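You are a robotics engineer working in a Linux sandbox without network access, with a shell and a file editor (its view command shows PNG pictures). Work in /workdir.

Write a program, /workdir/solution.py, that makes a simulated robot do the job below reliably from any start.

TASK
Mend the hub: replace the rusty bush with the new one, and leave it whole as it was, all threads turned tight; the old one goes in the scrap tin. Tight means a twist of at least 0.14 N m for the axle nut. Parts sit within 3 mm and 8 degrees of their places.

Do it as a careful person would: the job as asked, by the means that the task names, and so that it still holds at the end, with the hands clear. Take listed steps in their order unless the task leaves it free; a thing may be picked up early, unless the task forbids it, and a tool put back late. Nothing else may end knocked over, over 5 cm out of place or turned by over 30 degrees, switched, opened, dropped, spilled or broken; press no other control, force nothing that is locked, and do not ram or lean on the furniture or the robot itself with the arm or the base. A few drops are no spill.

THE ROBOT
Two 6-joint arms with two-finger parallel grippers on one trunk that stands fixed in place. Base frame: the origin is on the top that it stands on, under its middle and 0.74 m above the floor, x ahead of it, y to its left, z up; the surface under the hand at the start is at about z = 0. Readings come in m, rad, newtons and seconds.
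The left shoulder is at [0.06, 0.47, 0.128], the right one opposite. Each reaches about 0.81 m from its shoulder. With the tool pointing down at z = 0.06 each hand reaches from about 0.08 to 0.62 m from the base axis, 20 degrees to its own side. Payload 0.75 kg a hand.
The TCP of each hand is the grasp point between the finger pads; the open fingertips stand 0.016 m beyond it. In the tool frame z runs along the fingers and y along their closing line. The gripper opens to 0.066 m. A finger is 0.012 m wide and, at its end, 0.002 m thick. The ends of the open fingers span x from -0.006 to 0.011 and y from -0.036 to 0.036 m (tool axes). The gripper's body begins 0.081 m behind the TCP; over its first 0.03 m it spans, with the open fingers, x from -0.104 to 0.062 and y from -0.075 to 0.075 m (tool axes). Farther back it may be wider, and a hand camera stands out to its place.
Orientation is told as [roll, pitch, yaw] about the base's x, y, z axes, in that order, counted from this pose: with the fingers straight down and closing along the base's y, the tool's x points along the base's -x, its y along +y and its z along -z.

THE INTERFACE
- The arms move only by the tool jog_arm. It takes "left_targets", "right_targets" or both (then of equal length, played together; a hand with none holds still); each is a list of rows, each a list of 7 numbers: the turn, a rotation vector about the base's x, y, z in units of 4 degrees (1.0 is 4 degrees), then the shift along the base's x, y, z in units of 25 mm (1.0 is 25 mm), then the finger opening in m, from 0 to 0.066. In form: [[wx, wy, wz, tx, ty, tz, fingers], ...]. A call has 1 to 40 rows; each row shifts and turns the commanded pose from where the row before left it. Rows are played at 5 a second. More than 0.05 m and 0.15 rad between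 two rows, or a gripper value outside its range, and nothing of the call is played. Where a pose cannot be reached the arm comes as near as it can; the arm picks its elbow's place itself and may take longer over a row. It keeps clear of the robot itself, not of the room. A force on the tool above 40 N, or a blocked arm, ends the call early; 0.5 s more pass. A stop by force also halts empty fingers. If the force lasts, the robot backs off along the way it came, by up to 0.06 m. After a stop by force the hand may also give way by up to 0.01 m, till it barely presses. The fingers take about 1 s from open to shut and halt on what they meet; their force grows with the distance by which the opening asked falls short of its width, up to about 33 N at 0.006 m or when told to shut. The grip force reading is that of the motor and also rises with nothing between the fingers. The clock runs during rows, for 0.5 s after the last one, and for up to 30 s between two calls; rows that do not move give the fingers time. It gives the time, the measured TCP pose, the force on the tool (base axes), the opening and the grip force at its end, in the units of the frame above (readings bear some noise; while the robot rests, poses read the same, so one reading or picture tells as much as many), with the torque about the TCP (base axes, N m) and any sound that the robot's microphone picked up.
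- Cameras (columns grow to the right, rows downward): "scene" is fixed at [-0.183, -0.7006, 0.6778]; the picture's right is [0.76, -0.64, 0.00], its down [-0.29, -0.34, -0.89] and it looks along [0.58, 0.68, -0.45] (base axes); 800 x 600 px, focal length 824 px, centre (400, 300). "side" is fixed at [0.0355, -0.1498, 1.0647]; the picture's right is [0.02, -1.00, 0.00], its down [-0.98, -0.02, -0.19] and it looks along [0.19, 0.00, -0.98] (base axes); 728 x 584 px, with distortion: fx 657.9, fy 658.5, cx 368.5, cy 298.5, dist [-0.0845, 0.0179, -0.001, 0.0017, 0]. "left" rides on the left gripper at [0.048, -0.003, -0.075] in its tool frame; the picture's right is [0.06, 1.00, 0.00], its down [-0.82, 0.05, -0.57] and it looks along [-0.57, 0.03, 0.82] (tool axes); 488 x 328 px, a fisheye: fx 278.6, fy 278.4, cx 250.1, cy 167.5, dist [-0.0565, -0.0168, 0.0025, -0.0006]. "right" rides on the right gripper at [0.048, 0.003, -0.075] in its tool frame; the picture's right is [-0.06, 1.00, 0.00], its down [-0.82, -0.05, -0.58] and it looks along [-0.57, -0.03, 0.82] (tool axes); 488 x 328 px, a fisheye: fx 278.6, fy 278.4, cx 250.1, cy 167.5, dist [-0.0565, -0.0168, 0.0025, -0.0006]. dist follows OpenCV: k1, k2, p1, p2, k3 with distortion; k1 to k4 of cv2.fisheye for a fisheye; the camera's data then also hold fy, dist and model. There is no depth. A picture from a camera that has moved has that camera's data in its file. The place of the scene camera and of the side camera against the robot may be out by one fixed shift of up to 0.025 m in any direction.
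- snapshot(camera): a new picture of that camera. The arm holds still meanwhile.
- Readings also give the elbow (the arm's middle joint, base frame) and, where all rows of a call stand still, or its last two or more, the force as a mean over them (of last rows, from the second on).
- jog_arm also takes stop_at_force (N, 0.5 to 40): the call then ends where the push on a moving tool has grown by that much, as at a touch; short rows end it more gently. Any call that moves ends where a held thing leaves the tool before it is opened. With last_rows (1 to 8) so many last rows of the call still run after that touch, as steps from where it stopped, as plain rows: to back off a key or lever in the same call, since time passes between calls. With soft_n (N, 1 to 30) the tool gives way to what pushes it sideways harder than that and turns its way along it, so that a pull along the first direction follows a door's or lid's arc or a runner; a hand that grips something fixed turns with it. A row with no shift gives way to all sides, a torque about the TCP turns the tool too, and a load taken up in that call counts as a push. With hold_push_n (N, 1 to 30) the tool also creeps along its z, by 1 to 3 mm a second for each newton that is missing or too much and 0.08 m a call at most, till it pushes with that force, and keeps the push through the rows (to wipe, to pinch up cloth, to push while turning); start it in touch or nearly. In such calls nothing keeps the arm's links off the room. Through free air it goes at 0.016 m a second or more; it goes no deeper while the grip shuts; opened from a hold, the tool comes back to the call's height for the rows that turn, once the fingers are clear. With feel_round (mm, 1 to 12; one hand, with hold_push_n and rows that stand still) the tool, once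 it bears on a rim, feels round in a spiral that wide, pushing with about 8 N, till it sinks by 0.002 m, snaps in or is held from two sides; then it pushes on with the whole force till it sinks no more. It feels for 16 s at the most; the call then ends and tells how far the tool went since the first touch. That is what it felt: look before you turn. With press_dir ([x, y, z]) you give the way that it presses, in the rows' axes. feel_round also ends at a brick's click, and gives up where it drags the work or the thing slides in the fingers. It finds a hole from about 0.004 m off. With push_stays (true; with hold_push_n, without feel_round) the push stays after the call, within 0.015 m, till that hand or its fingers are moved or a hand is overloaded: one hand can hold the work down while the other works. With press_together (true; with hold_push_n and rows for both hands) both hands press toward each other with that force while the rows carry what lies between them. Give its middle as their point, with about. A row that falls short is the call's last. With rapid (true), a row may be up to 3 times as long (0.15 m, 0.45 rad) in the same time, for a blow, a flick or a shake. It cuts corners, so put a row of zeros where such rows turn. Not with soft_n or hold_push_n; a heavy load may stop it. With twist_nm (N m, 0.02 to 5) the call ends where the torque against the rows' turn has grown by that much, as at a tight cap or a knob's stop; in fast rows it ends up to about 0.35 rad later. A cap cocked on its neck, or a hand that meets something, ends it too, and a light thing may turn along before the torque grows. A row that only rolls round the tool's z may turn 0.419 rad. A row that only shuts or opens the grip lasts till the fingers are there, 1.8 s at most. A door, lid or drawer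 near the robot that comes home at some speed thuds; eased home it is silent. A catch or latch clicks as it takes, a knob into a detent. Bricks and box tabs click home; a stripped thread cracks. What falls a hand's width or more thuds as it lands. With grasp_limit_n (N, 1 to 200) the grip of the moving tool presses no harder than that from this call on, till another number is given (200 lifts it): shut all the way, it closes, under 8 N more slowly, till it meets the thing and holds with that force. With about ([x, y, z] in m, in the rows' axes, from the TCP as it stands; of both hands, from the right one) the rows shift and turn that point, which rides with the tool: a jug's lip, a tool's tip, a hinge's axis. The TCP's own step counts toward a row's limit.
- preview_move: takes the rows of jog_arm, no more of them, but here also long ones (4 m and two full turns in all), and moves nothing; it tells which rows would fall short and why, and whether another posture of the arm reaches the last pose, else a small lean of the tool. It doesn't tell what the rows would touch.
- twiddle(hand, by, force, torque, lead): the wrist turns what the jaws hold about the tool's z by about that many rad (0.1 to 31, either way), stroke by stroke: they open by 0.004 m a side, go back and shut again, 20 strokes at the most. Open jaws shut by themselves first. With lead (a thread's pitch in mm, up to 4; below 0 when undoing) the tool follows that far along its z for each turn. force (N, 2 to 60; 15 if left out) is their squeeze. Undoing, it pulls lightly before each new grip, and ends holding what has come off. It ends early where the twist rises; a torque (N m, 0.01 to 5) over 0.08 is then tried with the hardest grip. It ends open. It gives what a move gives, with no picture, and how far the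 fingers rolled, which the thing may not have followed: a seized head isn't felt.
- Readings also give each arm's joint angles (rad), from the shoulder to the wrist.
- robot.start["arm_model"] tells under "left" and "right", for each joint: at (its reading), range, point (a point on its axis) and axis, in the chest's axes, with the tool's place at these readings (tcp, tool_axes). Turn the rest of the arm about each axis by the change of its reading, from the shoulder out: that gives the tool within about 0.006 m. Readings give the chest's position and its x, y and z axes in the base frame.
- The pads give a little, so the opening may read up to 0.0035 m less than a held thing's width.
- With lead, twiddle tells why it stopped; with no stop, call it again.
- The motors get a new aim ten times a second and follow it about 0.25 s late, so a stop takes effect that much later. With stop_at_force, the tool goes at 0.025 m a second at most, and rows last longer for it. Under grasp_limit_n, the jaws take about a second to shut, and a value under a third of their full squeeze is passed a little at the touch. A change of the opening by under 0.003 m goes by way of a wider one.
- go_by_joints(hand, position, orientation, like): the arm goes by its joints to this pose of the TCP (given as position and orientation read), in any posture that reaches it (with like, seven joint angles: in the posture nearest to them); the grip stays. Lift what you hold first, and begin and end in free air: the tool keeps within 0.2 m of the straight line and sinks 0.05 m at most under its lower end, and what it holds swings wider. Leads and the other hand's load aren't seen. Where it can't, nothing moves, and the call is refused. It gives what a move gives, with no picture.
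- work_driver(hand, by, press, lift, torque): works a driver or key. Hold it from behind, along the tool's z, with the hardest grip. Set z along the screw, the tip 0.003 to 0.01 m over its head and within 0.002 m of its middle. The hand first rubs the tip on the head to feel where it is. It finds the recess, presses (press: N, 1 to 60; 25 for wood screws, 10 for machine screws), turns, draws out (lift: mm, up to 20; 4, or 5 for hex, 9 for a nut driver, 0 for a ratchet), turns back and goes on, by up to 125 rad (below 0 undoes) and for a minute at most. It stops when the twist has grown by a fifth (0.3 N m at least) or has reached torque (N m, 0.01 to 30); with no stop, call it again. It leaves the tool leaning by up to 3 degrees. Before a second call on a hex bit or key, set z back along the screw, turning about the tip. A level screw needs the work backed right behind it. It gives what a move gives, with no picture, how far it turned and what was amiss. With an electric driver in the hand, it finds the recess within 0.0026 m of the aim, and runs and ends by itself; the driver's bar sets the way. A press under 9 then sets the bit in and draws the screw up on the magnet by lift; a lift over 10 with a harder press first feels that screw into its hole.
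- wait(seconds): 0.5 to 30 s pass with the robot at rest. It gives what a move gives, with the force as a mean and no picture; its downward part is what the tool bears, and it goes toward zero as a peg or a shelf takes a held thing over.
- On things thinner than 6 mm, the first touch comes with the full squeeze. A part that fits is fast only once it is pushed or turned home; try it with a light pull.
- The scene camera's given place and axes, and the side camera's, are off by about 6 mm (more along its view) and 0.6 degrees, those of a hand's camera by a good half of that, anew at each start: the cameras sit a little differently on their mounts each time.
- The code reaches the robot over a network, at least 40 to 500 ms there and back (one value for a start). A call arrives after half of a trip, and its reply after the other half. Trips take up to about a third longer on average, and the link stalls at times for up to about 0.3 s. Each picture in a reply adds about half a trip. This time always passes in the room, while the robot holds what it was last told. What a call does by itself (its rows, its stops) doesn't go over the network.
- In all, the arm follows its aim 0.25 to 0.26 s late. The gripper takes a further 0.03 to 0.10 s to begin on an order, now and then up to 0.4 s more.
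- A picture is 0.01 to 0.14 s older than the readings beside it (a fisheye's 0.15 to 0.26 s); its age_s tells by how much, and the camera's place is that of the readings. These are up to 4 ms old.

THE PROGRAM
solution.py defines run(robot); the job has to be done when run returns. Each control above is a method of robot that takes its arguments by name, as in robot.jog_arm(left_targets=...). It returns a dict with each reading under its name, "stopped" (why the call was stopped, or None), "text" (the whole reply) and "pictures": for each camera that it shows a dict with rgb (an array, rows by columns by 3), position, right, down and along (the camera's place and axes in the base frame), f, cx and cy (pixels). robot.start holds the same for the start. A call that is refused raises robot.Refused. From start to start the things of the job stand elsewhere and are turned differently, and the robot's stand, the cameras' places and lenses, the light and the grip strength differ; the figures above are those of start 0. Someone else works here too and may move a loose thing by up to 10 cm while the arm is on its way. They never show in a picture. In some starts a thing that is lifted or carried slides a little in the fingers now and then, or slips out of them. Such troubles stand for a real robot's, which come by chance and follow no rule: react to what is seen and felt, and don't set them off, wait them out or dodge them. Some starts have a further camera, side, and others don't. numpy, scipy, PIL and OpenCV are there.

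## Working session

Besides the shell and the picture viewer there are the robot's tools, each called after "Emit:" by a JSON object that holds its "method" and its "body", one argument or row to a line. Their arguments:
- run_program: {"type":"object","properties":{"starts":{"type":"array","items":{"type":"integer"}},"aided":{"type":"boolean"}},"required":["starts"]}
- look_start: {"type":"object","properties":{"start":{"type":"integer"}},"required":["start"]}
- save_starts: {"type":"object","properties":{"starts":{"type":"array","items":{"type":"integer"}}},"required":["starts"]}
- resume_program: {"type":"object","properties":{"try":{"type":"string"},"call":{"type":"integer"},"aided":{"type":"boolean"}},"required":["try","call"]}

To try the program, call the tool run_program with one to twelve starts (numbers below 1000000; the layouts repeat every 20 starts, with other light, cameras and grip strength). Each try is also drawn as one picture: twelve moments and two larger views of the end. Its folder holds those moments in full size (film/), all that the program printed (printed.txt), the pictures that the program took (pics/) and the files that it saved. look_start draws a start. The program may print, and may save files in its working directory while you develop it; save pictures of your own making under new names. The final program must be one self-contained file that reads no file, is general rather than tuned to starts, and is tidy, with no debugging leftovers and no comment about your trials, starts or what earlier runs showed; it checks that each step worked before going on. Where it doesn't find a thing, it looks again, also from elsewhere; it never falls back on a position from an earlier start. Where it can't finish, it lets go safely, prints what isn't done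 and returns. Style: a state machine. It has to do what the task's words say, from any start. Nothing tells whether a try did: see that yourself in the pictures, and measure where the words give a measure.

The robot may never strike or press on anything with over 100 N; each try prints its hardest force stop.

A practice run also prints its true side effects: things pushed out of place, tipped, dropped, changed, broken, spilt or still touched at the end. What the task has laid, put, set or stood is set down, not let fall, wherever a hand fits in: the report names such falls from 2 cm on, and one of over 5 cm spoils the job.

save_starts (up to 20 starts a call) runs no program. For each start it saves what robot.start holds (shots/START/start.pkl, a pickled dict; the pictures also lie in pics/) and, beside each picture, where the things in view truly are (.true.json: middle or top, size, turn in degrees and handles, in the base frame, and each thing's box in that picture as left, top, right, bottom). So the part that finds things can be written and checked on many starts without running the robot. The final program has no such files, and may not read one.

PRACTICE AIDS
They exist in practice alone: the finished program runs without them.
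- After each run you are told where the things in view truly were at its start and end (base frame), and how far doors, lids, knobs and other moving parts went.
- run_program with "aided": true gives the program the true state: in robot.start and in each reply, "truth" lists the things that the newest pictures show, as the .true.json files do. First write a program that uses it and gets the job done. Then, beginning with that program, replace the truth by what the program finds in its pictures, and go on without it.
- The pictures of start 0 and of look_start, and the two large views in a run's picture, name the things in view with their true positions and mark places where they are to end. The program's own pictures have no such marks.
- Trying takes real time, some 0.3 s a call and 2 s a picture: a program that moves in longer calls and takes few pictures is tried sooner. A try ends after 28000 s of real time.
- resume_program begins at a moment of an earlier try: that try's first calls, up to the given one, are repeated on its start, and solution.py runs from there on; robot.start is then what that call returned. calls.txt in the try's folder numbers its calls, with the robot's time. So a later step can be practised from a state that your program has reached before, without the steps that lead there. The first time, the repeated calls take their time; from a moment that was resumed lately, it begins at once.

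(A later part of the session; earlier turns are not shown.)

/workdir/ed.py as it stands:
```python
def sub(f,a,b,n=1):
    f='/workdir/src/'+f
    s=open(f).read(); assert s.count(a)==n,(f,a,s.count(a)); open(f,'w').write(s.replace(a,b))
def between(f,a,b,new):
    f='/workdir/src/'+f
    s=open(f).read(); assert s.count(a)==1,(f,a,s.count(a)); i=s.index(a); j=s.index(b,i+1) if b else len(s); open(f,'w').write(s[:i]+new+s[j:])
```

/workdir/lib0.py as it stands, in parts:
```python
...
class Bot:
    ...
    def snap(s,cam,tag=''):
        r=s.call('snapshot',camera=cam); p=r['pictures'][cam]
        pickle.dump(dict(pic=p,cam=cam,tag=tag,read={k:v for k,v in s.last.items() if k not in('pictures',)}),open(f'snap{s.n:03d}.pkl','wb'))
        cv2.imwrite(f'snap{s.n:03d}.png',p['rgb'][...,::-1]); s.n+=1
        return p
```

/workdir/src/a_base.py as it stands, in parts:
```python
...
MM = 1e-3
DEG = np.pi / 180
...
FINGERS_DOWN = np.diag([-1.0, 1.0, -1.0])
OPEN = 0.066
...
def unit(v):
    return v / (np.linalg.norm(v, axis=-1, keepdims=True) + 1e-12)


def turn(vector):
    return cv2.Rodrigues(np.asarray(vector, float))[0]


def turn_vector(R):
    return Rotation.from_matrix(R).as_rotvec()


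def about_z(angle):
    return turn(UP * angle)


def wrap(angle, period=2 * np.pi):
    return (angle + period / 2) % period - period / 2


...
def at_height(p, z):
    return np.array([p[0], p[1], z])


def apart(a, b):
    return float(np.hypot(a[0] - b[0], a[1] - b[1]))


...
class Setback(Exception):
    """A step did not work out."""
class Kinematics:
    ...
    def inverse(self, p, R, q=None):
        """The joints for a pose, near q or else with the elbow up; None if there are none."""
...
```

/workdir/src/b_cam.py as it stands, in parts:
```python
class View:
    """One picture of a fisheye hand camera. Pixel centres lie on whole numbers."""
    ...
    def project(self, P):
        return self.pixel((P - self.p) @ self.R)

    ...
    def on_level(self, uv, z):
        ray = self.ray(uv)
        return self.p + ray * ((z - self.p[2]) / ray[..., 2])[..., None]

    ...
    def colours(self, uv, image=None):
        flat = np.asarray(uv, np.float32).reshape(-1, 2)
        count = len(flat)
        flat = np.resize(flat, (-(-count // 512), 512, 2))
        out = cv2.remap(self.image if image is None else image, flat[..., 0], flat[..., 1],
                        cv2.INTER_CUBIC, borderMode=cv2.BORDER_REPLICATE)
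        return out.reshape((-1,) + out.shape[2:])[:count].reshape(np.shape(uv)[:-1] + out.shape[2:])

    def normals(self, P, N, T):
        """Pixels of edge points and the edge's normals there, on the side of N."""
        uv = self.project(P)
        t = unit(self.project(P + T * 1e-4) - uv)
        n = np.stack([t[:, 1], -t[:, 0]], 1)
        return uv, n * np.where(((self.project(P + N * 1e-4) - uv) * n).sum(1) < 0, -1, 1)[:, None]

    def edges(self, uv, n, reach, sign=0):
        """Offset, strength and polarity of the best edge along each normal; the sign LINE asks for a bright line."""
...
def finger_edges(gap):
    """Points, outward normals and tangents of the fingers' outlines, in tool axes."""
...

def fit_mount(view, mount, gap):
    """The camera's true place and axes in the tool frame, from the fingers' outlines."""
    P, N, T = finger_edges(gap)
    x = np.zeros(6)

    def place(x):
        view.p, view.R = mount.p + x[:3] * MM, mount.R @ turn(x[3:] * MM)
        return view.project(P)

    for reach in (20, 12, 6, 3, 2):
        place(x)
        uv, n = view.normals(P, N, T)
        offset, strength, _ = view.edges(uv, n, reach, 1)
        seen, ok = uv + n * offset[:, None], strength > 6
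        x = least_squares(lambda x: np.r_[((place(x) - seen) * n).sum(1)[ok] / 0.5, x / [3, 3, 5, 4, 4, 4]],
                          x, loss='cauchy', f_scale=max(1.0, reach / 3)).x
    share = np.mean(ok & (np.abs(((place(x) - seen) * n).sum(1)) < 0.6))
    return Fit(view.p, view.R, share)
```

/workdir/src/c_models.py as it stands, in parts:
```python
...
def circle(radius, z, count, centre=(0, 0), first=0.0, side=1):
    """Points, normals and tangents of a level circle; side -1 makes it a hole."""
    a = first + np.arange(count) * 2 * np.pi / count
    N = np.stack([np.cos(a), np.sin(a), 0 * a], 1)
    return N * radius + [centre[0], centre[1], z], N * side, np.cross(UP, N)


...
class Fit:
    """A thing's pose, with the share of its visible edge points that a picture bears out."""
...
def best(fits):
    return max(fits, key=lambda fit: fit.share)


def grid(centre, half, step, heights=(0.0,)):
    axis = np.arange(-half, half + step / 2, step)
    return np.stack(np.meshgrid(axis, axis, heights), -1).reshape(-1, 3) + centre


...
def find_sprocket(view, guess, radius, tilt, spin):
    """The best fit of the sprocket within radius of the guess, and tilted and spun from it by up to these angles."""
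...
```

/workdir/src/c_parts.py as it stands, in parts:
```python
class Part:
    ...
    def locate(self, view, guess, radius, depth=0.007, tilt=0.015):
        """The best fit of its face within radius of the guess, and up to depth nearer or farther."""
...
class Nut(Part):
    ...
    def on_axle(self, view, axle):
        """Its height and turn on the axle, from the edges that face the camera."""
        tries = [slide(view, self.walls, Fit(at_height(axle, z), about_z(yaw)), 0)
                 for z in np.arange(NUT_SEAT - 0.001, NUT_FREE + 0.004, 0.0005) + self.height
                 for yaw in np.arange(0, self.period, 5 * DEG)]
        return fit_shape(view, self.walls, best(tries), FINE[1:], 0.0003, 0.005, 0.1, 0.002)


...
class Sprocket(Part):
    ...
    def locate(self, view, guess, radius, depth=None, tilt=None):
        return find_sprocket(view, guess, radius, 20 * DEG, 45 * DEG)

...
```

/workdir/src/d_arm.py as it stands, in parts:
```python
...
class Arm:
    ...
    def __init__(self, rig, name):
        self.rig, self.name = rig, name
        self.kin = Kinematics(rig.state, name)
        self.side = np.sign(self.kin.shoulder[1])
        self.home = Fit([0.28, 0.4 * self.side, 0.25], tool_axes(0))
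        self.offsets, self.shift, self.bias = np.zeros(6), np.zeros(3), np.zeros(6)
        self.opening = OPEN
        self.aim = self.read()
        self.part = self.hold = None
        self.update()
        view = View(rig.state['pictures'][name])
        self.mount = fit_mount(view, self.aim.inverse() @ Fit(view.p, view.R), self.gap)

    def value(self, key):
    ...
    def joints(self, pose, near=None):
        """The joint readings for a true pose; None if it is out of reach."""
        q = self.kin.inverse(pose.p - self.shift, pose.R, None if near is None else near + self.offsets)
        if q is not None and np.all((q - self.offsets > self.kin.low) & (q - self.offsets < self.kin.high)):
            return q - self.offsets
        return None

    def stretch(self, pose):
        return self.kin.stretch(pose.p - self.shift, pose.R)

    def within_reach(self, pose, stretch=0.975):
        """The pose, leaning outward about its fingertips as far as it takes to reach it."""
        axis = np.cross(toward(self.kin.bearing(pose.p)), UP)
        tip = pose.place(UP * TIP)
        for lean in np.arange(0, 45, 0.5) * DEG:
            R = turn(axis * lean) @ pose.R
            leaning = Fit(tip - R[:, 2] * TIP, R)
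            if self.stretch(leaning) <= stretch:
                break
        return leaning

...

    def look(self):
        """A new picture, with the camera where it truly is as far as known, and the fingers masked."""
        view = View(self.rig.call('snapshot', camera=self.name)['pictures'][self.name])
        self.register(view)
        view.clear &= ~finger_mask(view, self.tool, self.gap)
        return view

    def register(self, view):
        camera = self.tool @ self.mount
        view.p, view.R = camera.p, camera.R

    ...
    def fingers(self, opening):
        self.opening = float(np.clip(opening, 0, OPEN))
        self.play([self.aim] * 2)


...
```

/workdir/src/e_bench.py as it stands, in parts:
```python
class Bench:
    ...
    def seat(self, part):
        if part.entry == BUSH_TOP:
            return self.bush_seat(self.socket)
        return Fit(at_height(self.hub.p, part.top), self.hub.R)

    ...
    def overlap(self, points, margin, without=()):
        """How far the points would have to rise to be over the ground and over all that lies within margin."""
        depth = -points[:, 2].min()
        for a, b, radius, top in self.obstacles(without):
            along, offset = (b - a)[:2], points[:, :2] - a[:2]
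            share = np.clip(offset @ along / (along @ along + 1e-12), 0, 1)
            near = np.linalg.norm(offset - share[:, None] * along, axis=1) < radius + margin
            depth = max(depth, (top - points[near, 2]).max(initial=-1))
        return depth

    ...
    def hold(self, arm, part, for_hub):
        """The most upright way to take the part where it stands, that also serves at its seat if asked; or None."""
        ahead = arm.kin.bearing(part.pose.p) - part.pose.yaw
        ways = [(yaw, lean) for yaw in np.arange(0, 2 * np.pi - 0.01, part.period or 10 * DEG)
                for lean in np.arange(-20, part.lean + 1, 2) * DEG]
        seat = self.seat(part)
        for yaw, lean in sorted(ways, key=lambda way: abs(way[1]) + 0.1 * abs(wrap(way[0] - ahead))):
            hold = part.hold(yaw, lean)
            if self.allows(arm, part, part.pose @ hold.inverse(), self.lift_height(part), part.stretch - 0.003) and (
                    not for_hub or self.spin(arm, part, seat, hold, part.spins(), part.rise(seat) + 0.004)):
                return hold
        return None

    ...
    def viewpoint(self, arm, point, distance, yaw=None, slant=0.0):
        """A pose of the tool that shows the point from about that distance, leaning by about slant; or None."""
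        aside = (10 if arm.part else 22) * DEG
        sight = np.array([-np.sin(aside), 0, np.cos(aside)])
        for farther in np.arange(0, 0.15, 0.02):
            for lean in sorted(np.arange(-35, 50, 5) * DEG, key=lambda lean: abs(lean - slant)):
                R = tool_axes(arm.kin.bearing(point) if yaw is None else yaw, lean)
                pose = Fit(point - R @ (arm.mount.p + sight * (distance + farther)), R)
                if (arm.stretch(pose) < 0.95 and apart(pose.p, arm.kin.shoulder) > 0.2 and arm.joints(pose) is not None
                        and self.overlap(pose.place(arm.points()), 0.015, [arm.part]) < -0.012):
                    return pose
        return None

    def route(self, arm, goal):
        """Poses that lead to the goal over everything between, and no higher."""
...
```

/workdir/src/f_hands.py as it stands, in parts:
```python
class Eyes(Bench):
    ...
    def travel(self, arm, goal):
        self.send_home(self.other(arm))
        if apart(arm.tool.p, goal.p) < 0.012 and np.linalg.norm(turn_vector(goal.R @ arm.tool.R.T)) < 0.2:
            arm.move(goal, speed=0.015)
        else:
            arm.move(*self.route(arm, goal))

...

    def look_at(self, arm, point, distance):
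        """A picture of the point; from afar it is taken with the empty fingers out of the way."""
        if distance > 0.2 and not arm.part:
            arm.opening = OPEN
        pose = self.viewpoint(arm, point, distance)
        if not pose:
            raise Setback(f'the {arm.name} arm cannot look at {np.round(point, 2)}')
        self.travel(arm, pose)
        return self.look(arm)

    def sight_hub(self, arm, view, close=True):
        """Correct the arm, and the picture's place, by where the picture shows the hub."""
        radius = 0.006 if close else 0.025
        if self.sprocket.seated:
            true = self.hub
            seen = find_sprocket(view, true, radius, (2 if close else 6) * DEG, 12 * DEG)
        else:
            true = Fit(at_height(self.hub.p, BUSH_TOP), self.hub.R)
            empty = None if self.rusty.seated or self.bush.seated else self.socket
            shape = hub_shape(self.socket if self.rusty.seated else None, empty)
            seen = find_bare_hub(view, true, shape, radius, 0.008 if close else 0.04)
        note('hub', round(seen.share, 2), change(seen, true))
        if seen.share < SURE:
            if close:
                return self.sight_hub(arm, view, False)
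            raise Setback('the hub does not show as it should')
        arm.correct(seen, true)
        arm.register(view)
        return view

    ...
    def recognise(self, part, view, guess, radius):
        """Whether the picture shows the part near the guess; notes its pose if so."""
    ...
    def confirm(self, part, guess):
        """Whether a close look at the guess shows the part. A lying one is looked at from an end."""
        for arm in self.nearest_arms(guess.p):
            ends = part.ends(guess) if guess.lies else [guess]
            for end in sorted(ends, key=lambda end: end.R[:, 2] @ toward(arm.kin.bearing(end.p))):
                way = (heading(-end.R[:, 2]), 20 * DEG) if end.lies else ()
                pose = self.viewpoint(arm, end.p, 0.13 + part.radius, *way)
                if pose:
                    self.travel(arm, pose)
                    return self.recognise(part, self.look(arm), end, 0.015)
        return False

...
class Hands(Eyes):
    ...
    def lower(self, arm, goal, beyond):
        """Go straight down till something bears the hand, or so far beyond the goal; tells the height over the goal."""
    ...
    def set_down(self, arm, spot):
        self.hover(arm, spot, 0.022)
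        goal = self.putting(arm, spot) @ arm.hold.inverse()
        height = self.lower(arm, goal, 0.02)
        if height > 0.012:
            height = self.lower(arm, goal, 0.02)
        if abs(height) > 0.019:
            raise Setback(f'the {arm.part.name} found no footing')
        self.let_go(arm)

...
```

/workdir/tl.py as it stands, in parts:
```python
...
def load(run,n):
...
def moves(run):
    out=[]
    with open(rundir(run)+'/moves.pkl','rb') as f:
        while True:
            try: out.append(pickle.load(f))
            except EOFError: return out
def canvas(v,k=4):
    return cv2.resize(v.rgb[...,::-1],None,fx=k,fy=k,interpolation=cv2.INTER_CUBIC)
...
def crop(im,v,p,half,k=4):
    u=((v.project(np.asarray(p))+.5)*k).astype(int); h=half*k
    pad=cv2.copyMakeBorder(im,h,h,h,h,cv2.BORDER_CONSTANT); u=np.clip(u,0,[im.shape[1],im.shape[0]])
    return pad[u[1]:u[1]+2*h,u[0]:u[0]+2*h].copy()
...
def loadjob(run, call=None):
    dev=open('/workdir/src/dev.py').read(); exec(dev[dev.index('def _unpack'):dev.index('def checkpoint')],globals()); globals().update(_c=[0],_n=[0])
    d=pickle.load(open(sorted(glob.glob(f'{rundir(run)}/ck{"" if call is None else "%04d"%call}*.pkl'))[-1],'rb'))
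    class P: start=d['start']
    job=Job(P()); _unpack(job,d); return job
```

View /workdir/v/a.png

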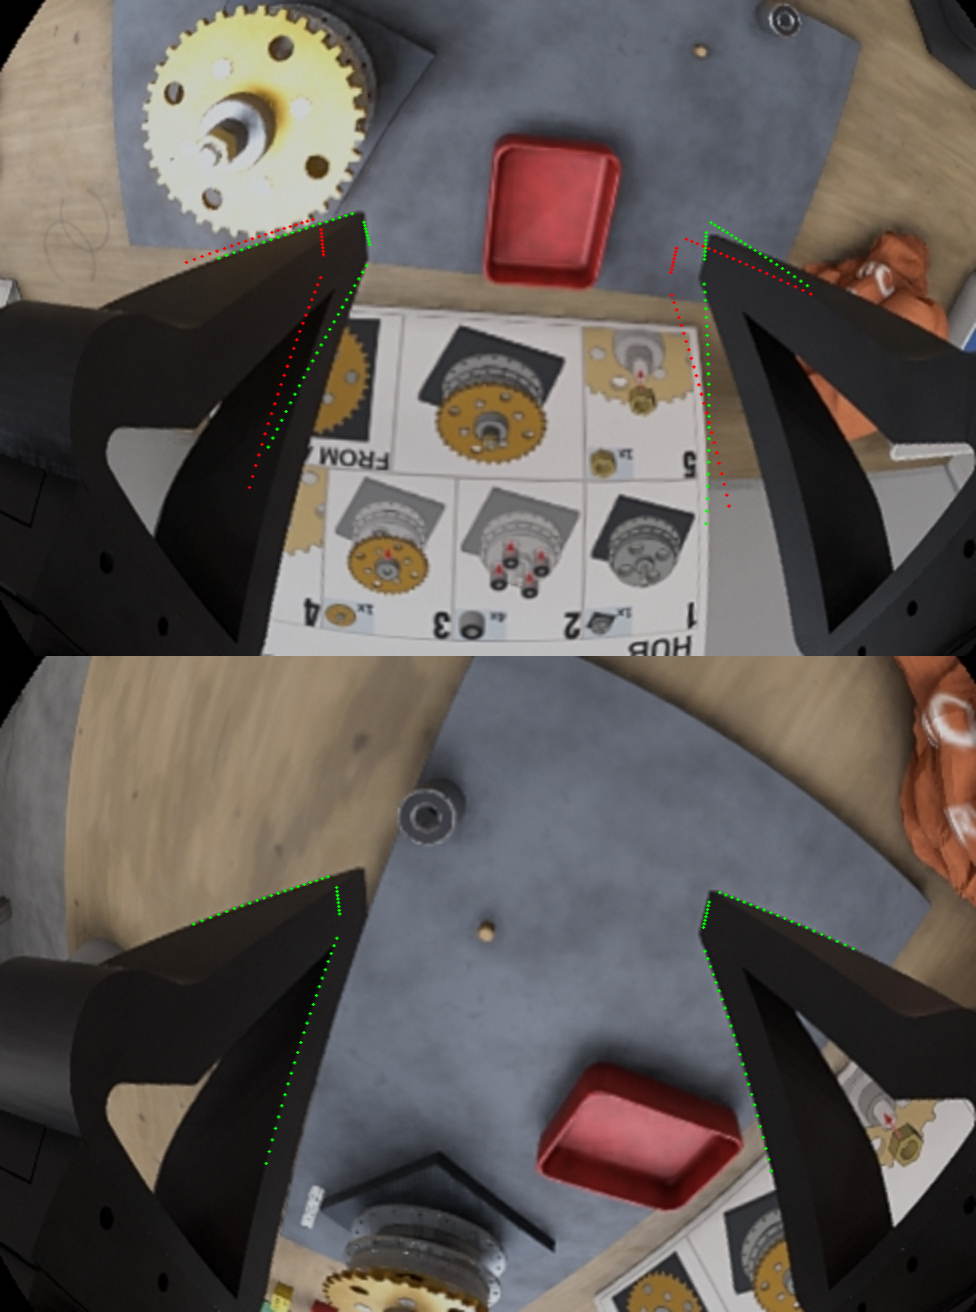

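```bash
cd /workdir && cat > e.py <<'E'
from ed import *
between('b_cam.py','def fit_mount(',None,'''def fit_mount(view, mount, gap):
    """The camera's true place and axes in the tool frame, from the outlines of the dark fingers."""
    P, N, T = finger_edges(gap)
    shade = np.log(cv2.GaussianBlur(view.image.mean(2), (0, 0), 1.5) + 10)

    def place(x):
        view.p, view.R = mount.p + x[:3] * MM, mount.R @ turn(x[3:] * MM)
        return view.project(P)

    def refine(x):
        for reach in (8, 5, 3, 2):
            place(x)
            uv, n = view.normals(P, N, T)
            offset, strength, _ = view.edges(uv, n, reach, 1)
            seen, ok = uv + n * offset[:, None], strength > 6
            x = least_squares(lambda x: np.r_[((place(x) - seen) * n).sum(1)[ok] / 0.5, x / [3, 3, 5, 4, 4, 4]],
                              x, loss='cauchy', f_scale=max(1.0, reach / 3)).x
        share = np.mean(ok & (np.abs(((place(x) - seen) * n).sum(1)) < 0.6))
        return Fit(view.p, view.R, share)

    place(np.zeros(6))
    shifts = grid(np.zeros(3), 13, 1, np.arange(-14, 15, 2))
    uv, across = view.project(P - shifts[:, None] * MM), view.normals(P, N, T)[1] * 3
    contrast = np.clip(view.colours(uv + across, shade) - view.colours(uv - across, shade), -0.6, 0.6).mean(1)
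    return best(refine(np.r_[shifts[k], 0, 0, 0]) for k in np.argsort(-contrast)[:12:4])
''')
E
python3 e.py; cat > t.py <<'E'
from tl import *
S=[(os.path.basename(os.path.dirname(f)),pickle.load(open(f,'rb'))['start']) for f in sorted(glob.glob('runs/03*/ck0000*'))]
S+=[(f.split('/')[1],pickle.load(open(f,'rb'))) for f in sorted(glob.glob('shots/*/start.pkl'))]
out=[];t=time.time()
for n,d in S:
  for name in('left','right'):
    read=Fit(d[name+'_position'], Rotation.from_euler('xyz', d[name+'_orientation']).as_matrix() @ FINGERS_DOWN)
    v=View(d['pictures'][name]); nominal=read.inverse()@Fit(v.p,v.R)
    m=fit_mount(v,nominal,d[name+'_finger_gap']); out.append(np.r_[m.share,(m.p-nominal.p)*1000,turn_vector(m.R@nominal.R.T)/DEG])
    if m.share<0.92 or 'start18' in n: print(n,name,out[-1])
out=np.array(out); print(len(out),(time.time()-t)/len(out),out.mean(0),out.std(0),np.abs(out).max(0),out[:,0].min())
E
python3 t.py
```

```text
035_start18 left [ 0.9904 -0.154  -7.5011 -3.8136  0.1206  0.132   0.0445]
035_start18 right [ 0.9712 -1.3983  0.5712  2.1366 -0.0704 -0.2641 -0.1185]
10 left [ 0.8942  1.8612  2.4663  2.0705 -0.1161 -0.1199 -0.3655]
84 0.27517580134528025 [ 0.9797 -0.2534  0.4608  0.2072  0.0444 -0.0412  0.0692] [0.0201 1.9817 2.2933 3.4894 0.2123 0.1856 0.2136] [1.     4.249  7.5011 7.6976 0.6767 0.3991 0.5302] 0.8942307692307693
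```

```bash
cd /workdir && cat > e.py <<'E'
from ed import *
sub('d_arm.py','''        view = View(rig.state['pictures'][name])
        self.mount = fit_mount(view, self.aim.inverse() @ Fit(view.p, view.R), self.gap)
''','''        self.mount = self.find_mount(View(rig.state['pictures'][name]))
''')
sub('d_arm.py','''    def look(self):''','''    def find_mount(self, view):
        return fit_mount(view, self.read().inverse() @ Fit(view.p, view.R), self.gap)

    def look(self):''')
sub('d_arm.py','''        self.register(view)
        view.clear &=''','''        if self.mount.share < 0.88 and self.opening == OPEN:
            self.mount = best([self.mount, self.find_mount(view)])
        self.register(view)
        view.clear &=''')
E
python3 e.py; grep -B22 -A3 "cannot reach" runs/035_start4/trace.txt | cut -c1-140;  grep -B8 "cannot reach" runs/035_start5/trace.txt | cut -c1-140; grep -B5 "no arm can" runs/035_start9/trace.txt | cut -c1-140; grep -A12 "fit_nut at call 325" runs/035_start9/trace.txt | cut -c1-140
```

```text
   # seated spacer 0.75 [ 0.3 -1.1 -0.4] [-0.1 -0.1 -0. ] [ 0.1 -0.9  0. ]
   # ===== fit_nut at call 325
326 636 l [334.3 275.1  73.1] [  0.1   0.2 -35.9] F [ 0  0 -2] Tz 0.0 gap 38.1    
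327 snap67 l
   # recognise axle nut 1.0 [ 6.3 -1.6  4. ] [-0.1  0.  -2.1]
328 637 l [334.3 275.1  73.4] [  0.1   0.2 -35.9] F [ 1  1 -2] Tz -0.02 gap 38.9    
329 639 l [345.7 268.4  41.1] [  0.1   6.  -41.8] F [-3  2 -3] Tz -0.03 gap 38.9    
330 snap68 l
   # recognise axle nut 1.0 [ 2.2 -0.6  0.5] [-0.2 -0.   0.2]
331 642 l [347.3 267.3  26.7] [  0.1   5.8 -41.7] F [-2  0 -2] Tz 0.03 gap 38.9    
332 643 l [346.6 267.8  26.7] [  0.1   6.1 -41.6] F [-1  1 -2] Tz -0.07 gap 38.9    
333 645 l [346.7 267.7  26.8] [  0.1   6.1 -41.6] F [-2  1 -1] Tz -0.03 gap 18.2    
334 646 l [347.4 267.3  36.7] [  0.1   6.2 -41.8] F [-2  0 -1] Tz -0.03 gap 18.2    
   # lift 0.1 [-2.1, 0.1, -1.2]
335 649 l [347.1 267.2  57. ] [  0.1   6.1 -41.7] F [-3  2 -2] Tz -0.03 gap 18.2    
   # lift -0.2 [-3.4, 2.2, -1.6]
336 snap69 l
   # in hand axle nut 0.88 [ 0.4 -0.4  0.2] [0. 0. 0.]
337 658 l [352.6  11.6 183. ] [  0.4   6.5 168.1] F [-7 11 -7] Tz -0.06 gap 18.2    
338 snap70 l
   # in hand axle nut 0.81 [ 0.7 -0.2  1.7] [-2.1 -9.7  0.2]
   # hub 0.94 [ 3.5 -1.6  2.9] [0.2 0.6 0.2]
   # fit_nut: the left arm cannot reach [0.352 0.011 0.179]
339 660 l [349.1  13.  186.1] [  1.6   8.3 168.1] F [ 4 -5 -1] Tz -0.03 gap 18.2    
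340 669 l [343.5 267.8  61.5] [  0.1  -3.5 -40.4] F [-1  0  3] Tz -0.09 gap 18.2    
341 670 l [342.8 268.3  44.6] [  0.   -3.3 -40.5] F [-2  1 -3] Tz -0.01 gap 18.2    
   # tin [0.3687 0.1958 0.04  ] 90
16 43 l [228.  182.1 169.9] [  0.   -0.  -60.2] F [ 0 -2 -1] Tz 0.01 gap 65.9    
17 snap6 l
   # scan [0.25 0.14 0.01] [(array([ 0.306, -0.017,  0.022]), 0.36), (array([0.354, 0.141, 0.024]), 0.24), (array([0.323, 0.012, 0.028]), 0.
18 47 l [167.5 186.6 169.8] [  0.    0.  -70.3] F [ 1 -5 -1] Tz 0.01 gap 65.9    
19 snap7 l
   # scan [0.18 0.14 0.01] [(array([0.261, 0.044, 0.034]), 0.28), (array([0.259, 0.165, 0.035]), 0.42), (array([0.277, 0.062, 0.037]), 0.31)
20 52 l [280.  399.7 249.5] [0.2 0.1 0. ] F [ 4  0 -1] Tz -0.01 gap 65.9    
   # find_loose_things: the right arm cannot reach [ 0.215 -0.048  0.231]
   # seated spacer 0.57 [ 0.5  1.6 -2.7] [-0.1 -0.1 -0. ] [-0.1  0.4  0. ]
   # ===== fit_nut at call 319
320 599 r [ 281.7 -350.1   62.5] [-0.   0.4 29.1] F [ 2  1 -2] Tz 0.02 gap 37.9    
321 snap64 r
   # recognise axle nut 0.95 [-5.7  1.2 -0.3] [-0.1 -0.1 -1.5]
   # fit_nut: no arm can take the axle nut
322 602 r [ 281.  -350.8   88.1] [-0.   0.2 29. ] F [-5 -2 -1] Tz -0.03 gap 37.9    
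   # ===== fit_nut at call 322
323 604 r [ 275.8 -349.    62.8] [ 0.   0.3 30. ] F [ 0  1 -2] Tz -0.01 gap 37.9    
324 snap65 r
   # recognise axle nut 0.98 [0. 0. 0.] [-0.2  0.  -2.9]
   # fit_nut: no arm can take the axle nut
   # ===== fit_nut at call 325
326 608 r [ 275.8 -349.3   63.4] [ 0.   0.  29.9] F [3 1 0] Tz 0.03 gap 37.9    
327 snap66 r
   # recognise axle nut 0.95 [-0.3 -0.3  1.2] [-0.   0.   1.8]
328 610 r [ 276.2 -349.8   63.5] [-0.1  0.  29.9] F [3 2 0] Tz -0.03 gap 38.7    
329 612 r [ 282.5 -342.3   31.6] [ 0.1 10.1 28.1] F [-1  1 -2] Tz 0.02 gap 38.7    
330 snap67 r
   # recognise axle nut 0.92 [ 1.1  0.8 -0.1] [-0.  -0.1 -0.8]
331 614 r [ 283.9 -341.1   17.2] [-0.  10.1 26.8] F [ 0  0 -3] Tz -0.09 gap 38.7    
332 616 r [ 284.  -340.9   17.3] [ 0.  10.  26.9] F [0 0 1] Tz 0.04 gap 18.1    
333 618 r [ 284.9 -340.6   28.2] [-0.   9.7 26.7] F [2 1 0] Tz 0.05 gap 18.1    
   # lift -0.9 [1.9, 0.7, -0.4]
334 620 r [ 284.4 -340.5   48.6] [ 0.1  9.6 27. ] F [0 0 0] Tz 0.02 gap 18.1    
```

```bash
cd /workdir && cat > t.py <<'E'
from tl import *
for r in ('035_start12','035_start19','035_start5'):
    print(r,[(m['call'],np.round(m['p'],3).tolist(),m['part']) for m in moves(r) if m['arm']=='left' and m['p'][1]>0.3 and m['p'][0]>0.3 and m['p'][2]<0.14][:8])
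job=loadjob('035_start5',11)
arm=job.right; arm.q=arm.joints(arm.home); arm.tool=arm.pose(arm.q)
pose=job.viewpoint(arm,np.array([0.18,0,0.006]),0.25); print(pose.p,arm.joints(pose))
job.tin=Fit([0.3687,0.1958,0.04],about_z(np.pi/2))
for p in job.route(arm,pose): print(p.p,arm.kin.inverse(p.p-arm.shift,p.R)-arm.offsets, arm.joints(p) is None)
print(arm.kin.low,arm.kin.high)
E
python3 t.py; grep -h "recognise spacer" runs/035*/trace.txt | awk '{printf "%s ",$4}'
```

```text
035_start12 [(31, [0.38, 0.418, 0.07], None), (37, [0.384, 0.435, 0.071], None), (39, [0.423, 0.415, 0.069], None), (127, [0.301, 0.37, 0.046], 'axle nut'), (129, [0.3, 0.371, 0.043], 'axle nut'), (130, [0.3, 0.37, 0.039], 'axle nut'), (131, [0.301, 0.371, 0.037], 'axle nut'), (132, [0.301, 0.37, 0.035], 'axle nut')]
035_start19 [(26, [0.396, 0.38, 0.101], None), (28, [0.375, 0.405, 0.076], None)]
035_start5 [(33, [0.4, 0.384, 0.089], None), (35, [0.368, 0.408, 0.077], None)]
[ 0.1732 -0.046   0.1638] [ 1.3522  0.3023  1.3786 -0.0637  1.4583  0.0194]
[ 0.28 -0.4   0.25] [ 0.3748 -0.4605  1.9433 -0.0634  1.6564  0.3628] False
[ 0.2744 -0.3814  0.25  ] [ 0.4624 -0.4526  1.9374 -0.0634  1.6543  0.3809] False
[ 0.2688 -0.3627  0.2455] [ 0.5475 -0.4403  1.9434 -0.0634  1.636   0.3965] False
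[ 0.2631 -0.3441  0.2409] [ 0.6291 -0.4225  1.945  -0.0634  1.6167  0.4086] False
[ 0.2575 -0.3255  0.2364] [ 0.7062 -0.3995  1.9421 -0.0634  1.5966  0.4162] False
[ 0.2519 -0.3068  0.2319] [ 0.7786 -0.3718  1.9348 -0.0634  1.5762  0.419 ] False
[ 0.2463 -0.2882  0.2273] [ 0.8458 -0.3399  1.9231 -0.0634  1.5559  0.4167] False
[ 0.2406 -0.2696  0.2228] [ 0.9079 -0.3042  1.907  -0.0634  1.5362  0.4093] False
[ 0.235  -0.2509  0.2182] [ 0.9651 -0.2651  1.8866 -0.0634  1.5176  0.397 ] False
[ 0.2294 -0.2323  0.2137] [ 1.0175 -0.2232  1.8619 -0.0634  1.5005  0.3798] False
[ 0.2238 -0.2137  0.2092] [ 1.0655 -0.1789  1.8329 -0.0634  1.4852  0.3583] False
[ 0.2182 -0.1951  0.2046] [ 1.1093 -0.1323  1.7995 -0.0634  1.472   0.3327] False
[ 0.2125 -0.1764  0.2001] [ 1.1495 -0.0839  1.7619 -0.0635  1.4612  0.3033] False
[ 0.2069 -0.1578  0.1956] [ 1.1863 -0.0338  1.7198 -0.0635  1.4531  0.2706] False
[ 0.2013 -0.1392  0.191 ] [ 1.22    0.0179  1.6734 -0.0635  1.4479  0.2348] False
[ 0.1957 -0.1205  0.1865] [ 1.251   0.0711  1.6223 -0.0635  1.4457  0.1962] False
[ 0.19   -0.1019  0.1819] [ 1.2794  0.1259  1.5664 -0.0636  1.4469  0.1552] False
[ 0.1844 -0.0833  0.1774] [ 1.3056  0.1822  1.5054 -0.0636  1.4516  0.1119] False
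[ 0.1788 -0.0646  0.1729] [ 1.3298  0.2404  1.4388 -0.0636  1.4601  0.0666] False
[ 0.1732 -0.046   0.1683] [ 1.3522  0.3006  1.3659 -0.0637  1.4727  0.0194] False
[ 0.1732 -0.046   0.1638] [ 1.3522  0.3023  1.3786 -0.0637  1.4583  0.0194] False
[-2.8843 -1.6451  0.396  -2.8843  0.3    -2.8843] [2.8843 1.0517 2.9367 2.8843 2.0291 2.8843]
0.95 1.0 0.9 0.83 0.98 0.82 0.92 0.98 0.85 0.85 0.95 0.77 0.83 0.95 0.77 1.0 0.98 0.75 0.77 0.87 0.7 1.0 0.95 0.82 0.85 0.92 0.77 0.93 0.96 0.95 0.92 0.88 0.92 
```

```bash
cd /workdir && cat > e.py <<'E'
from ed import *
sub('d_arm.py','''            if self.stretch(leaning) <= stretch:
''','''            if self.stretch(leaning) <= stretch and self.joints(leaning) is not None:
''')
sub('e_bench.py','''        """How far the points would have to rise to be over the ground and over all that lies within margin."""
        depth = -points[:, 2].min()
''','''        """How far the points would have to rise to be over all that lies within margin."""
        depth = -1.0
''')
sub('e_bench.py','''                pose = Fit(point - R @ (arm.mount.p + sight * (distance + farther)), R)
                if (arm.stretch(pose) < 0.95 and apart(pose.p, arm.kin.shoulder) > 0.2 and arm.joints(pose) is not None
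                        and self.overlap(pose.place(arm.points()), 0.015, [arm.part]) < -0.012):
''','''                pose = Fit(point - R @ (arm.mount.p + sight * (distance + farther)), R)
                points = pose.place(arm.points())
                if (arm.stretch(pose) < 0.95 and apart(pose.p, arm.kin.shoulder) > 0.2 and points[:, 2].min() > 0.095
                        and arm.joints(pose) is not None and self.overlap(points, 0.015, [arm.part]) < -0.012):
''')
sub('e_bench.py','''key=lambda way: abs(way[1]) + 0.1 * abs(wrap(way[0] - ahead))):''','''key=lambda way: max(way[1], -1.3 * way[1]) + 0.1 * abs(wrap(way[0] - ahead))):''')
between('f_hands.py','    def look_at(self','    def sight_hub(','''    def look_at(self, arm, point, distance, *way):
        """A picture of the point; empty fingers open wide to be out of its way."""
        if not arm.part:
            arm.opening = OPEN
        pose = self.viewpoint(arm, point, distance, *way)
        if not pose:
            raise Setback(f'the {arm.name} arm cannot look at {np.round(point, 2)}')
        self.travel(arm, pose)
        return self.look(arm)

''')
sub('f_hands.py','''                pose = self.viewpoint(arm, end.p, 0.13 + part.radius, *way)
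                if pose:
                    self.travel(arm, pose)
                    return self.recognise(part, self.look(arm), end, 0.015)
''','''                if self.viewpoint(arm, end.p, 0.18, *way):
                    return self.recognise(part, self.look_at(arm, end.p, 0.18, *way), end, 0.015)
''')
sub('f_hands.py','''        height = self.lower(arm, goal, 0.02)
        if height > 0.012:
            height = self.lower(arm, goal, 0.02)
        if abs(height) > 0.019:
''','''        height = self.lower(arm, goal, 0.03)
        if height > 0.012:
            height = self.lower(arm, goal, 0.03)
        if not -0.03 < height < 0.019:
''')
E
python3 e.py; cat > t.py <<'E'
from tl import *
import re
def note(*a): pass
ims=[]
for d in sorted(glob.glob('runs/03[2-5]*')):
    run=os.path.basename(d); L=open(d+'/trace.txt').read().split('\n'); snaps={}
    for l in L:
        m=re.match(r'\d+ snap(\d+)',l)
        if m: n=int(m.group(1))
        for k in ('seated new bush','seated sprocket','seated spacer','nut seated','rust '):
            if l.strip().startswith('# '+k): snaps[k]=n
    if 'nut seated' not in snaps: continue
    job=loadjob(run); out=[]
    for k in ('seated sprocket','seated spacer','nut seated'):
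        v=load(run,snaps[k]); seen=find_sprocket(v,job.hub,0.025,6*DEG,12*DEG); c=job.hub@seen.inverse()@Fit(v.p,v.R); v.p,v.R=c.p,c.R
        f=job.spacer.locate(v,job.seat(job.spacer),0.004); seat=job.seat(job.spacer)
        g=job.nut.on_axle(v,job.hub.p)
        out.append('%.2f %4.1f %5.1f | %.2f %5.1f'%(f.share,1000*apart(v.on_level(v.project(f.p),seat.p[2]),seat.p),1000*(f.p[2]-seat.p[2]),g.share,1000*(g.p[2]-0.15)))
        if k!='nut seated' and len(ims)<24: ims.append(crop(canvas(v),v,seat.p,32))
    print(run,'  ||  '.join(out))
cv2.imwrite('v/a.png',np.vstack([np.hstack(ims[i:i+6]) for i in range(0,24,6)]))
E
python3 t.py
```

```text
032_start7 0.28  4.3  -5.7 | 0.24  10.2  ||  0.57  0.8   0.5 | 0.45  -2.0  ||  0.38  5.5   3.5 | 0.91   6.9
032_start8 0.43  1.6   8.4 | 0.44  -1.7  ||  0.63  0.9  -1.3 | 0.52  -0.1  ||  0.60  1.1   2.3 | 0.95   7.2
033_start0 0.35  0.5   3.7 | 0.20   2.8  ||  0.73  0.8  -0.8 | 0.55   8.8  ||  0.48  5.1  -8.0 | 0.88   9.6
033_start1 0.42  0.8  -2.7 | 0.33   4.3  ||  0.57  1.0  -2.6 | 0.49   6.7  ||  0.40  4.6  -5.7 | 0.81   7.0
033_start14 0.48  5.6  -7.9 | 0.40  -1.4  ||  0.60  0.6  -2.1 | 0.31  -1.9  ||  0.75  6.0  -2.2 | 0.93  -1.0
033_start2 0.40  1.5  -9.2 | 0.35   5.3  ||  0.63  0.2  -2.6 | 0.44  -3.1  ||  0.47  4.8   6.1 | 0.98   4.5
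033_start3 0.53  3.4   0.2 | 0.29   5.1  ||  0.55  0.2  -3.1 | 0.43  -1.7  ||  0.57  4.9   6.3 | 1.00   5.0
035_start11 0.40  3.5   2.0 | 0.38   5.2  ||  0.62  1.3   1.7 | 0.49   6.9  ||  0.37  5.9  -9.0 | 0.77   8.4
035_start12 0.35  1.4  -5.3 | 0.47   5.1  ||  0.68  0.5  -1.2 | 0.28   9.7  ||  0.37  6.3   6.6 | 0.79   8.1
035_start15 0.38  4.2  -6.2 | 0.37   2.8  ||  0.72  0.9  -2.5 | 0.48  -1.2  ||  0.42  4.1  -9.1 | 0.84   8.0
035_start16 0.45  2.3  -9.3 | 0.47  -1.8  ||  0.63  0.7  -2.5 | 0.49  -2.2  ||  0.42  6.6  -6.9 | 0.93   7.1
035_start17 0.50  5.5  -7.1 | 0.30  -0.8  ||  0.53  1.2  -2.4 | 0.53  -1.2  ||  0.57  6.2   5.4 | 0.95   7.3
035_start19 0.43  0.3  -6.2 | 0.42   4.4  ||  0.70  0.9  -1.4 | 0.42   5.3  ||  0.37  4.3  -6.5 | 0.73   7.5
035_start34 0.37  0.9   0.3 | 0.42   6.0  ||  0.65  0.6  -3.3 | 0.40  -3.0  ||  0.48  5.5   7.5 | 0.91   5.2
035_start4 0.40  4.1   7.6 | 0.47   3.0  ||  0.75  0.9  -0.4 | 0.32   5.7  ||  0.28  4.0  -6.6 | 0.70   7.6
035_start5 0.45  4.5   3.9 | 0.47   5.5  ||  0.58  1.1  -2.8 | 0.38  -0.9  ||  0.57  1.1   0.4 | 0.79   6.9
035_start6 0.37  1.3   1.5 | 0.40   5.4  ||  0.63  0.4  -0.5 | 0.55   7.5  ||  0.43  5.9   6.7 | 0.88   7.1
035_start9 0.45  5.5  -9.1 | 0.37  -1.9  ||  0.57  0.4  -2.7 | 0.47  -2.4  ||  0.50  5.3   3.5 | 0.98   5.6
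```

View /workdir/v/a.png

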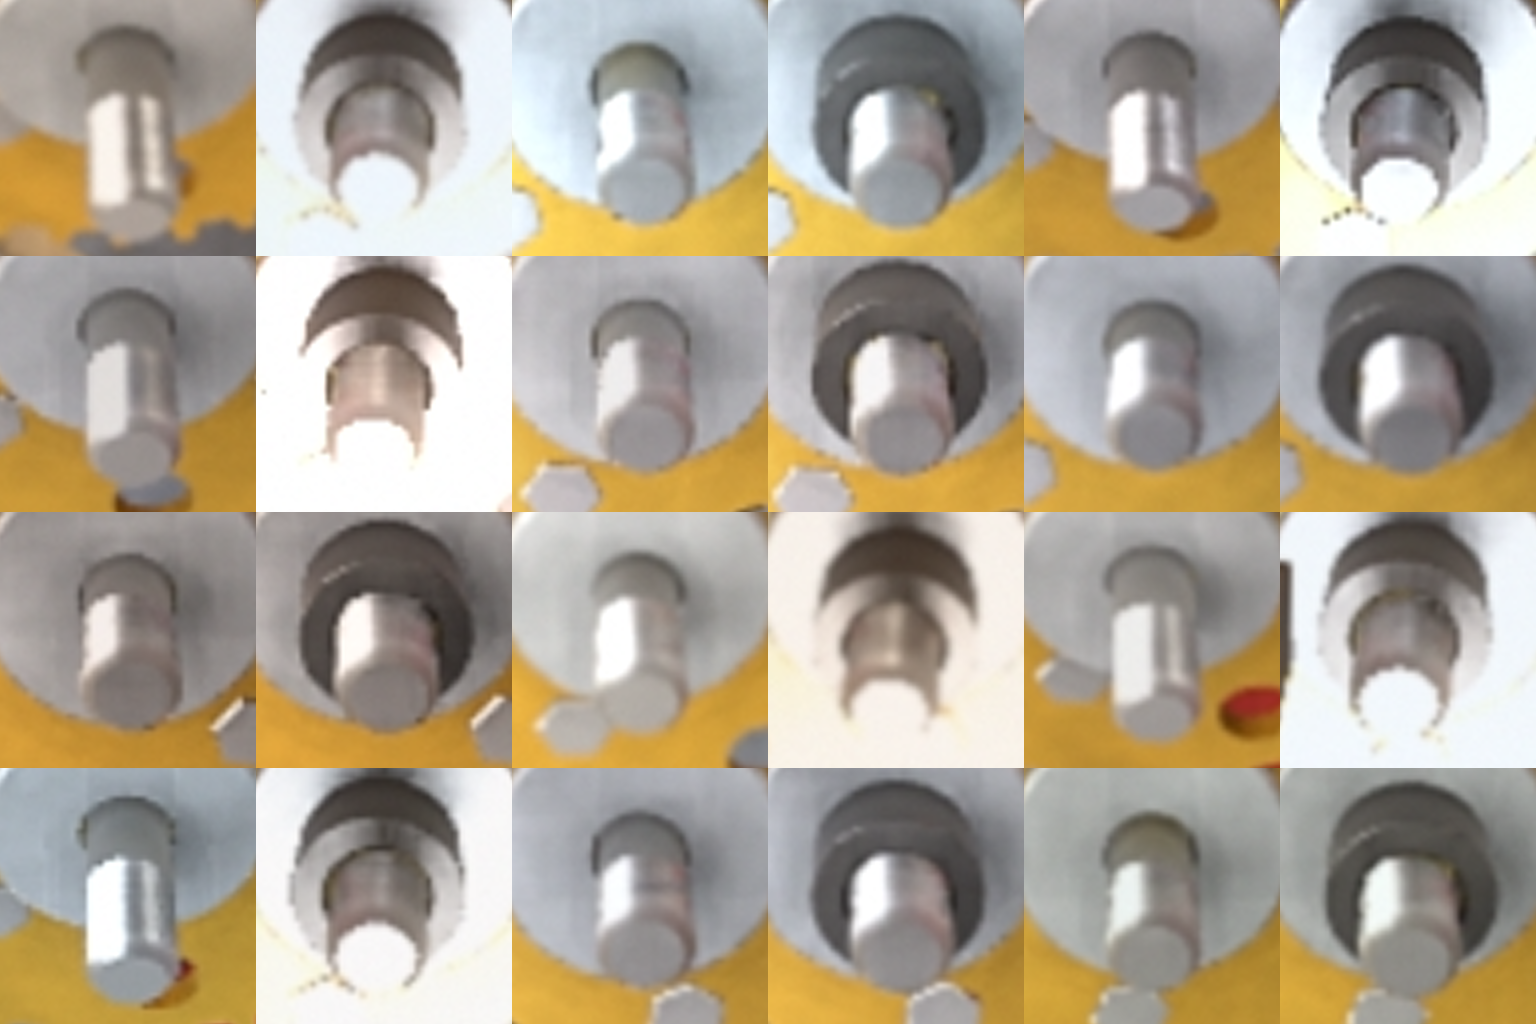

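```bash
cd /workdir && cat > t.py <<'E'
from tl import *
import re
def note(*a): pass
def near_side(view, top, radius, depth):
    P,N,_=circle(radius,-depth,36); P=P+top
    return np.median(view.colours(view.project(P[(N*unit(at_height(view.p-top,0))).sum(1)>0.3])),0)+10
for d in sorted(glob.glob('runs/03[2-5]*')):
    run=os.path.basename(d); L=open(d+'/trace.txt').read().split('\n'); snaps={}
    for l in L:
        m=re.match(r'\d+ snap(\d+)',l)
        if m: n=int(m.group(1))
        for k in ('seated new bush','seated sprocket','seated spacer','nut seated','rust '):
            if l.strip().startswith('# '+k): snaps[k]=n
    if 'nut seated' not in snaps: continue
    job=loadjob(run); out=[]
    for k in ('seated sprocket','seated spacer','nut seated'):
        v=load(run,snaps[k]); seen=find_sprocket(v,job.hub,0.025,6*DEG,12*DEG); c=job.hub@seen.inverse()@Fit(v.p,v.R); v.p,v.R=c.p,c.R
        seat=job.seat(job.spacer)
        a=near_side(v,seat.p,0.011,0.009); b=near_side(v,seat.p,0.0155,0.014)
        g=job.nut.on_axle(v,job.hub.p); w=near_side(v,g.p,0.01,0.005)
        out.append('%.2f  %5.2f'%(a.mean()/b.mean(),1-w[2]/w[0]*b[0]/b[2]))
    print(run,'  ||  '.join(out))
E
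python3 t.py
```

```text
032_start7 0.88   0.65  ||  0.33   0.08  ||  0.33   0.62
032_start8 0.94   0.10  ||  0.52   0.07  ||  0.51   0.49
033_start0 0.90   0.08  ||  0.32   0.04  ||  0.30   0.61
033_start1 0.92   0.10  ||  0.37   0.18  ||  0.35   0.62
033_start14 0.93   0.02  ||  0.56   0.07  ||  0.52   0.50
033_start2 0.92   0.01  ||  0.52   0.08  ||  0.49   0.54
033_start3 0.93   0.03  ||  0.50   0.09  ||  0.49   0.55
035_start11 0.93   0.03  ||  0.40   0.07  ||  0.40   0.64
035_start12 0.91   0.09  ||  0.35   0.10  ||  0.38   0.60
035_start15 0.92   0.07  ||  0.32   0.06  ||  0.33   0.60
035_start16 0.95   0.02  ||  0.48   0.07  ||  0.49   0.57
035_start17 0.96   0.02  ||  0.51   0.08  ||  0.48   0.59
035_start19 0.91   0.02  ||  0.26  -0.00  ||  0.26   0.61
035_start34 0.93   0.00  ||  0.52   0.07  ||  0.50   0.58
035_start4 0.88   0.04  ||  0.28   0.01  ||  0.28   0.58
035_start5 0.93   0.01  ||  0.43   0.09  ||  0.41   0.65
035_start6 0.92  -0.00  ||  0.33   0.11  ||  0.34   0.61
035_start9 0.93   0.03  ||  0.47   0.09  ||  0.50   0.52
```

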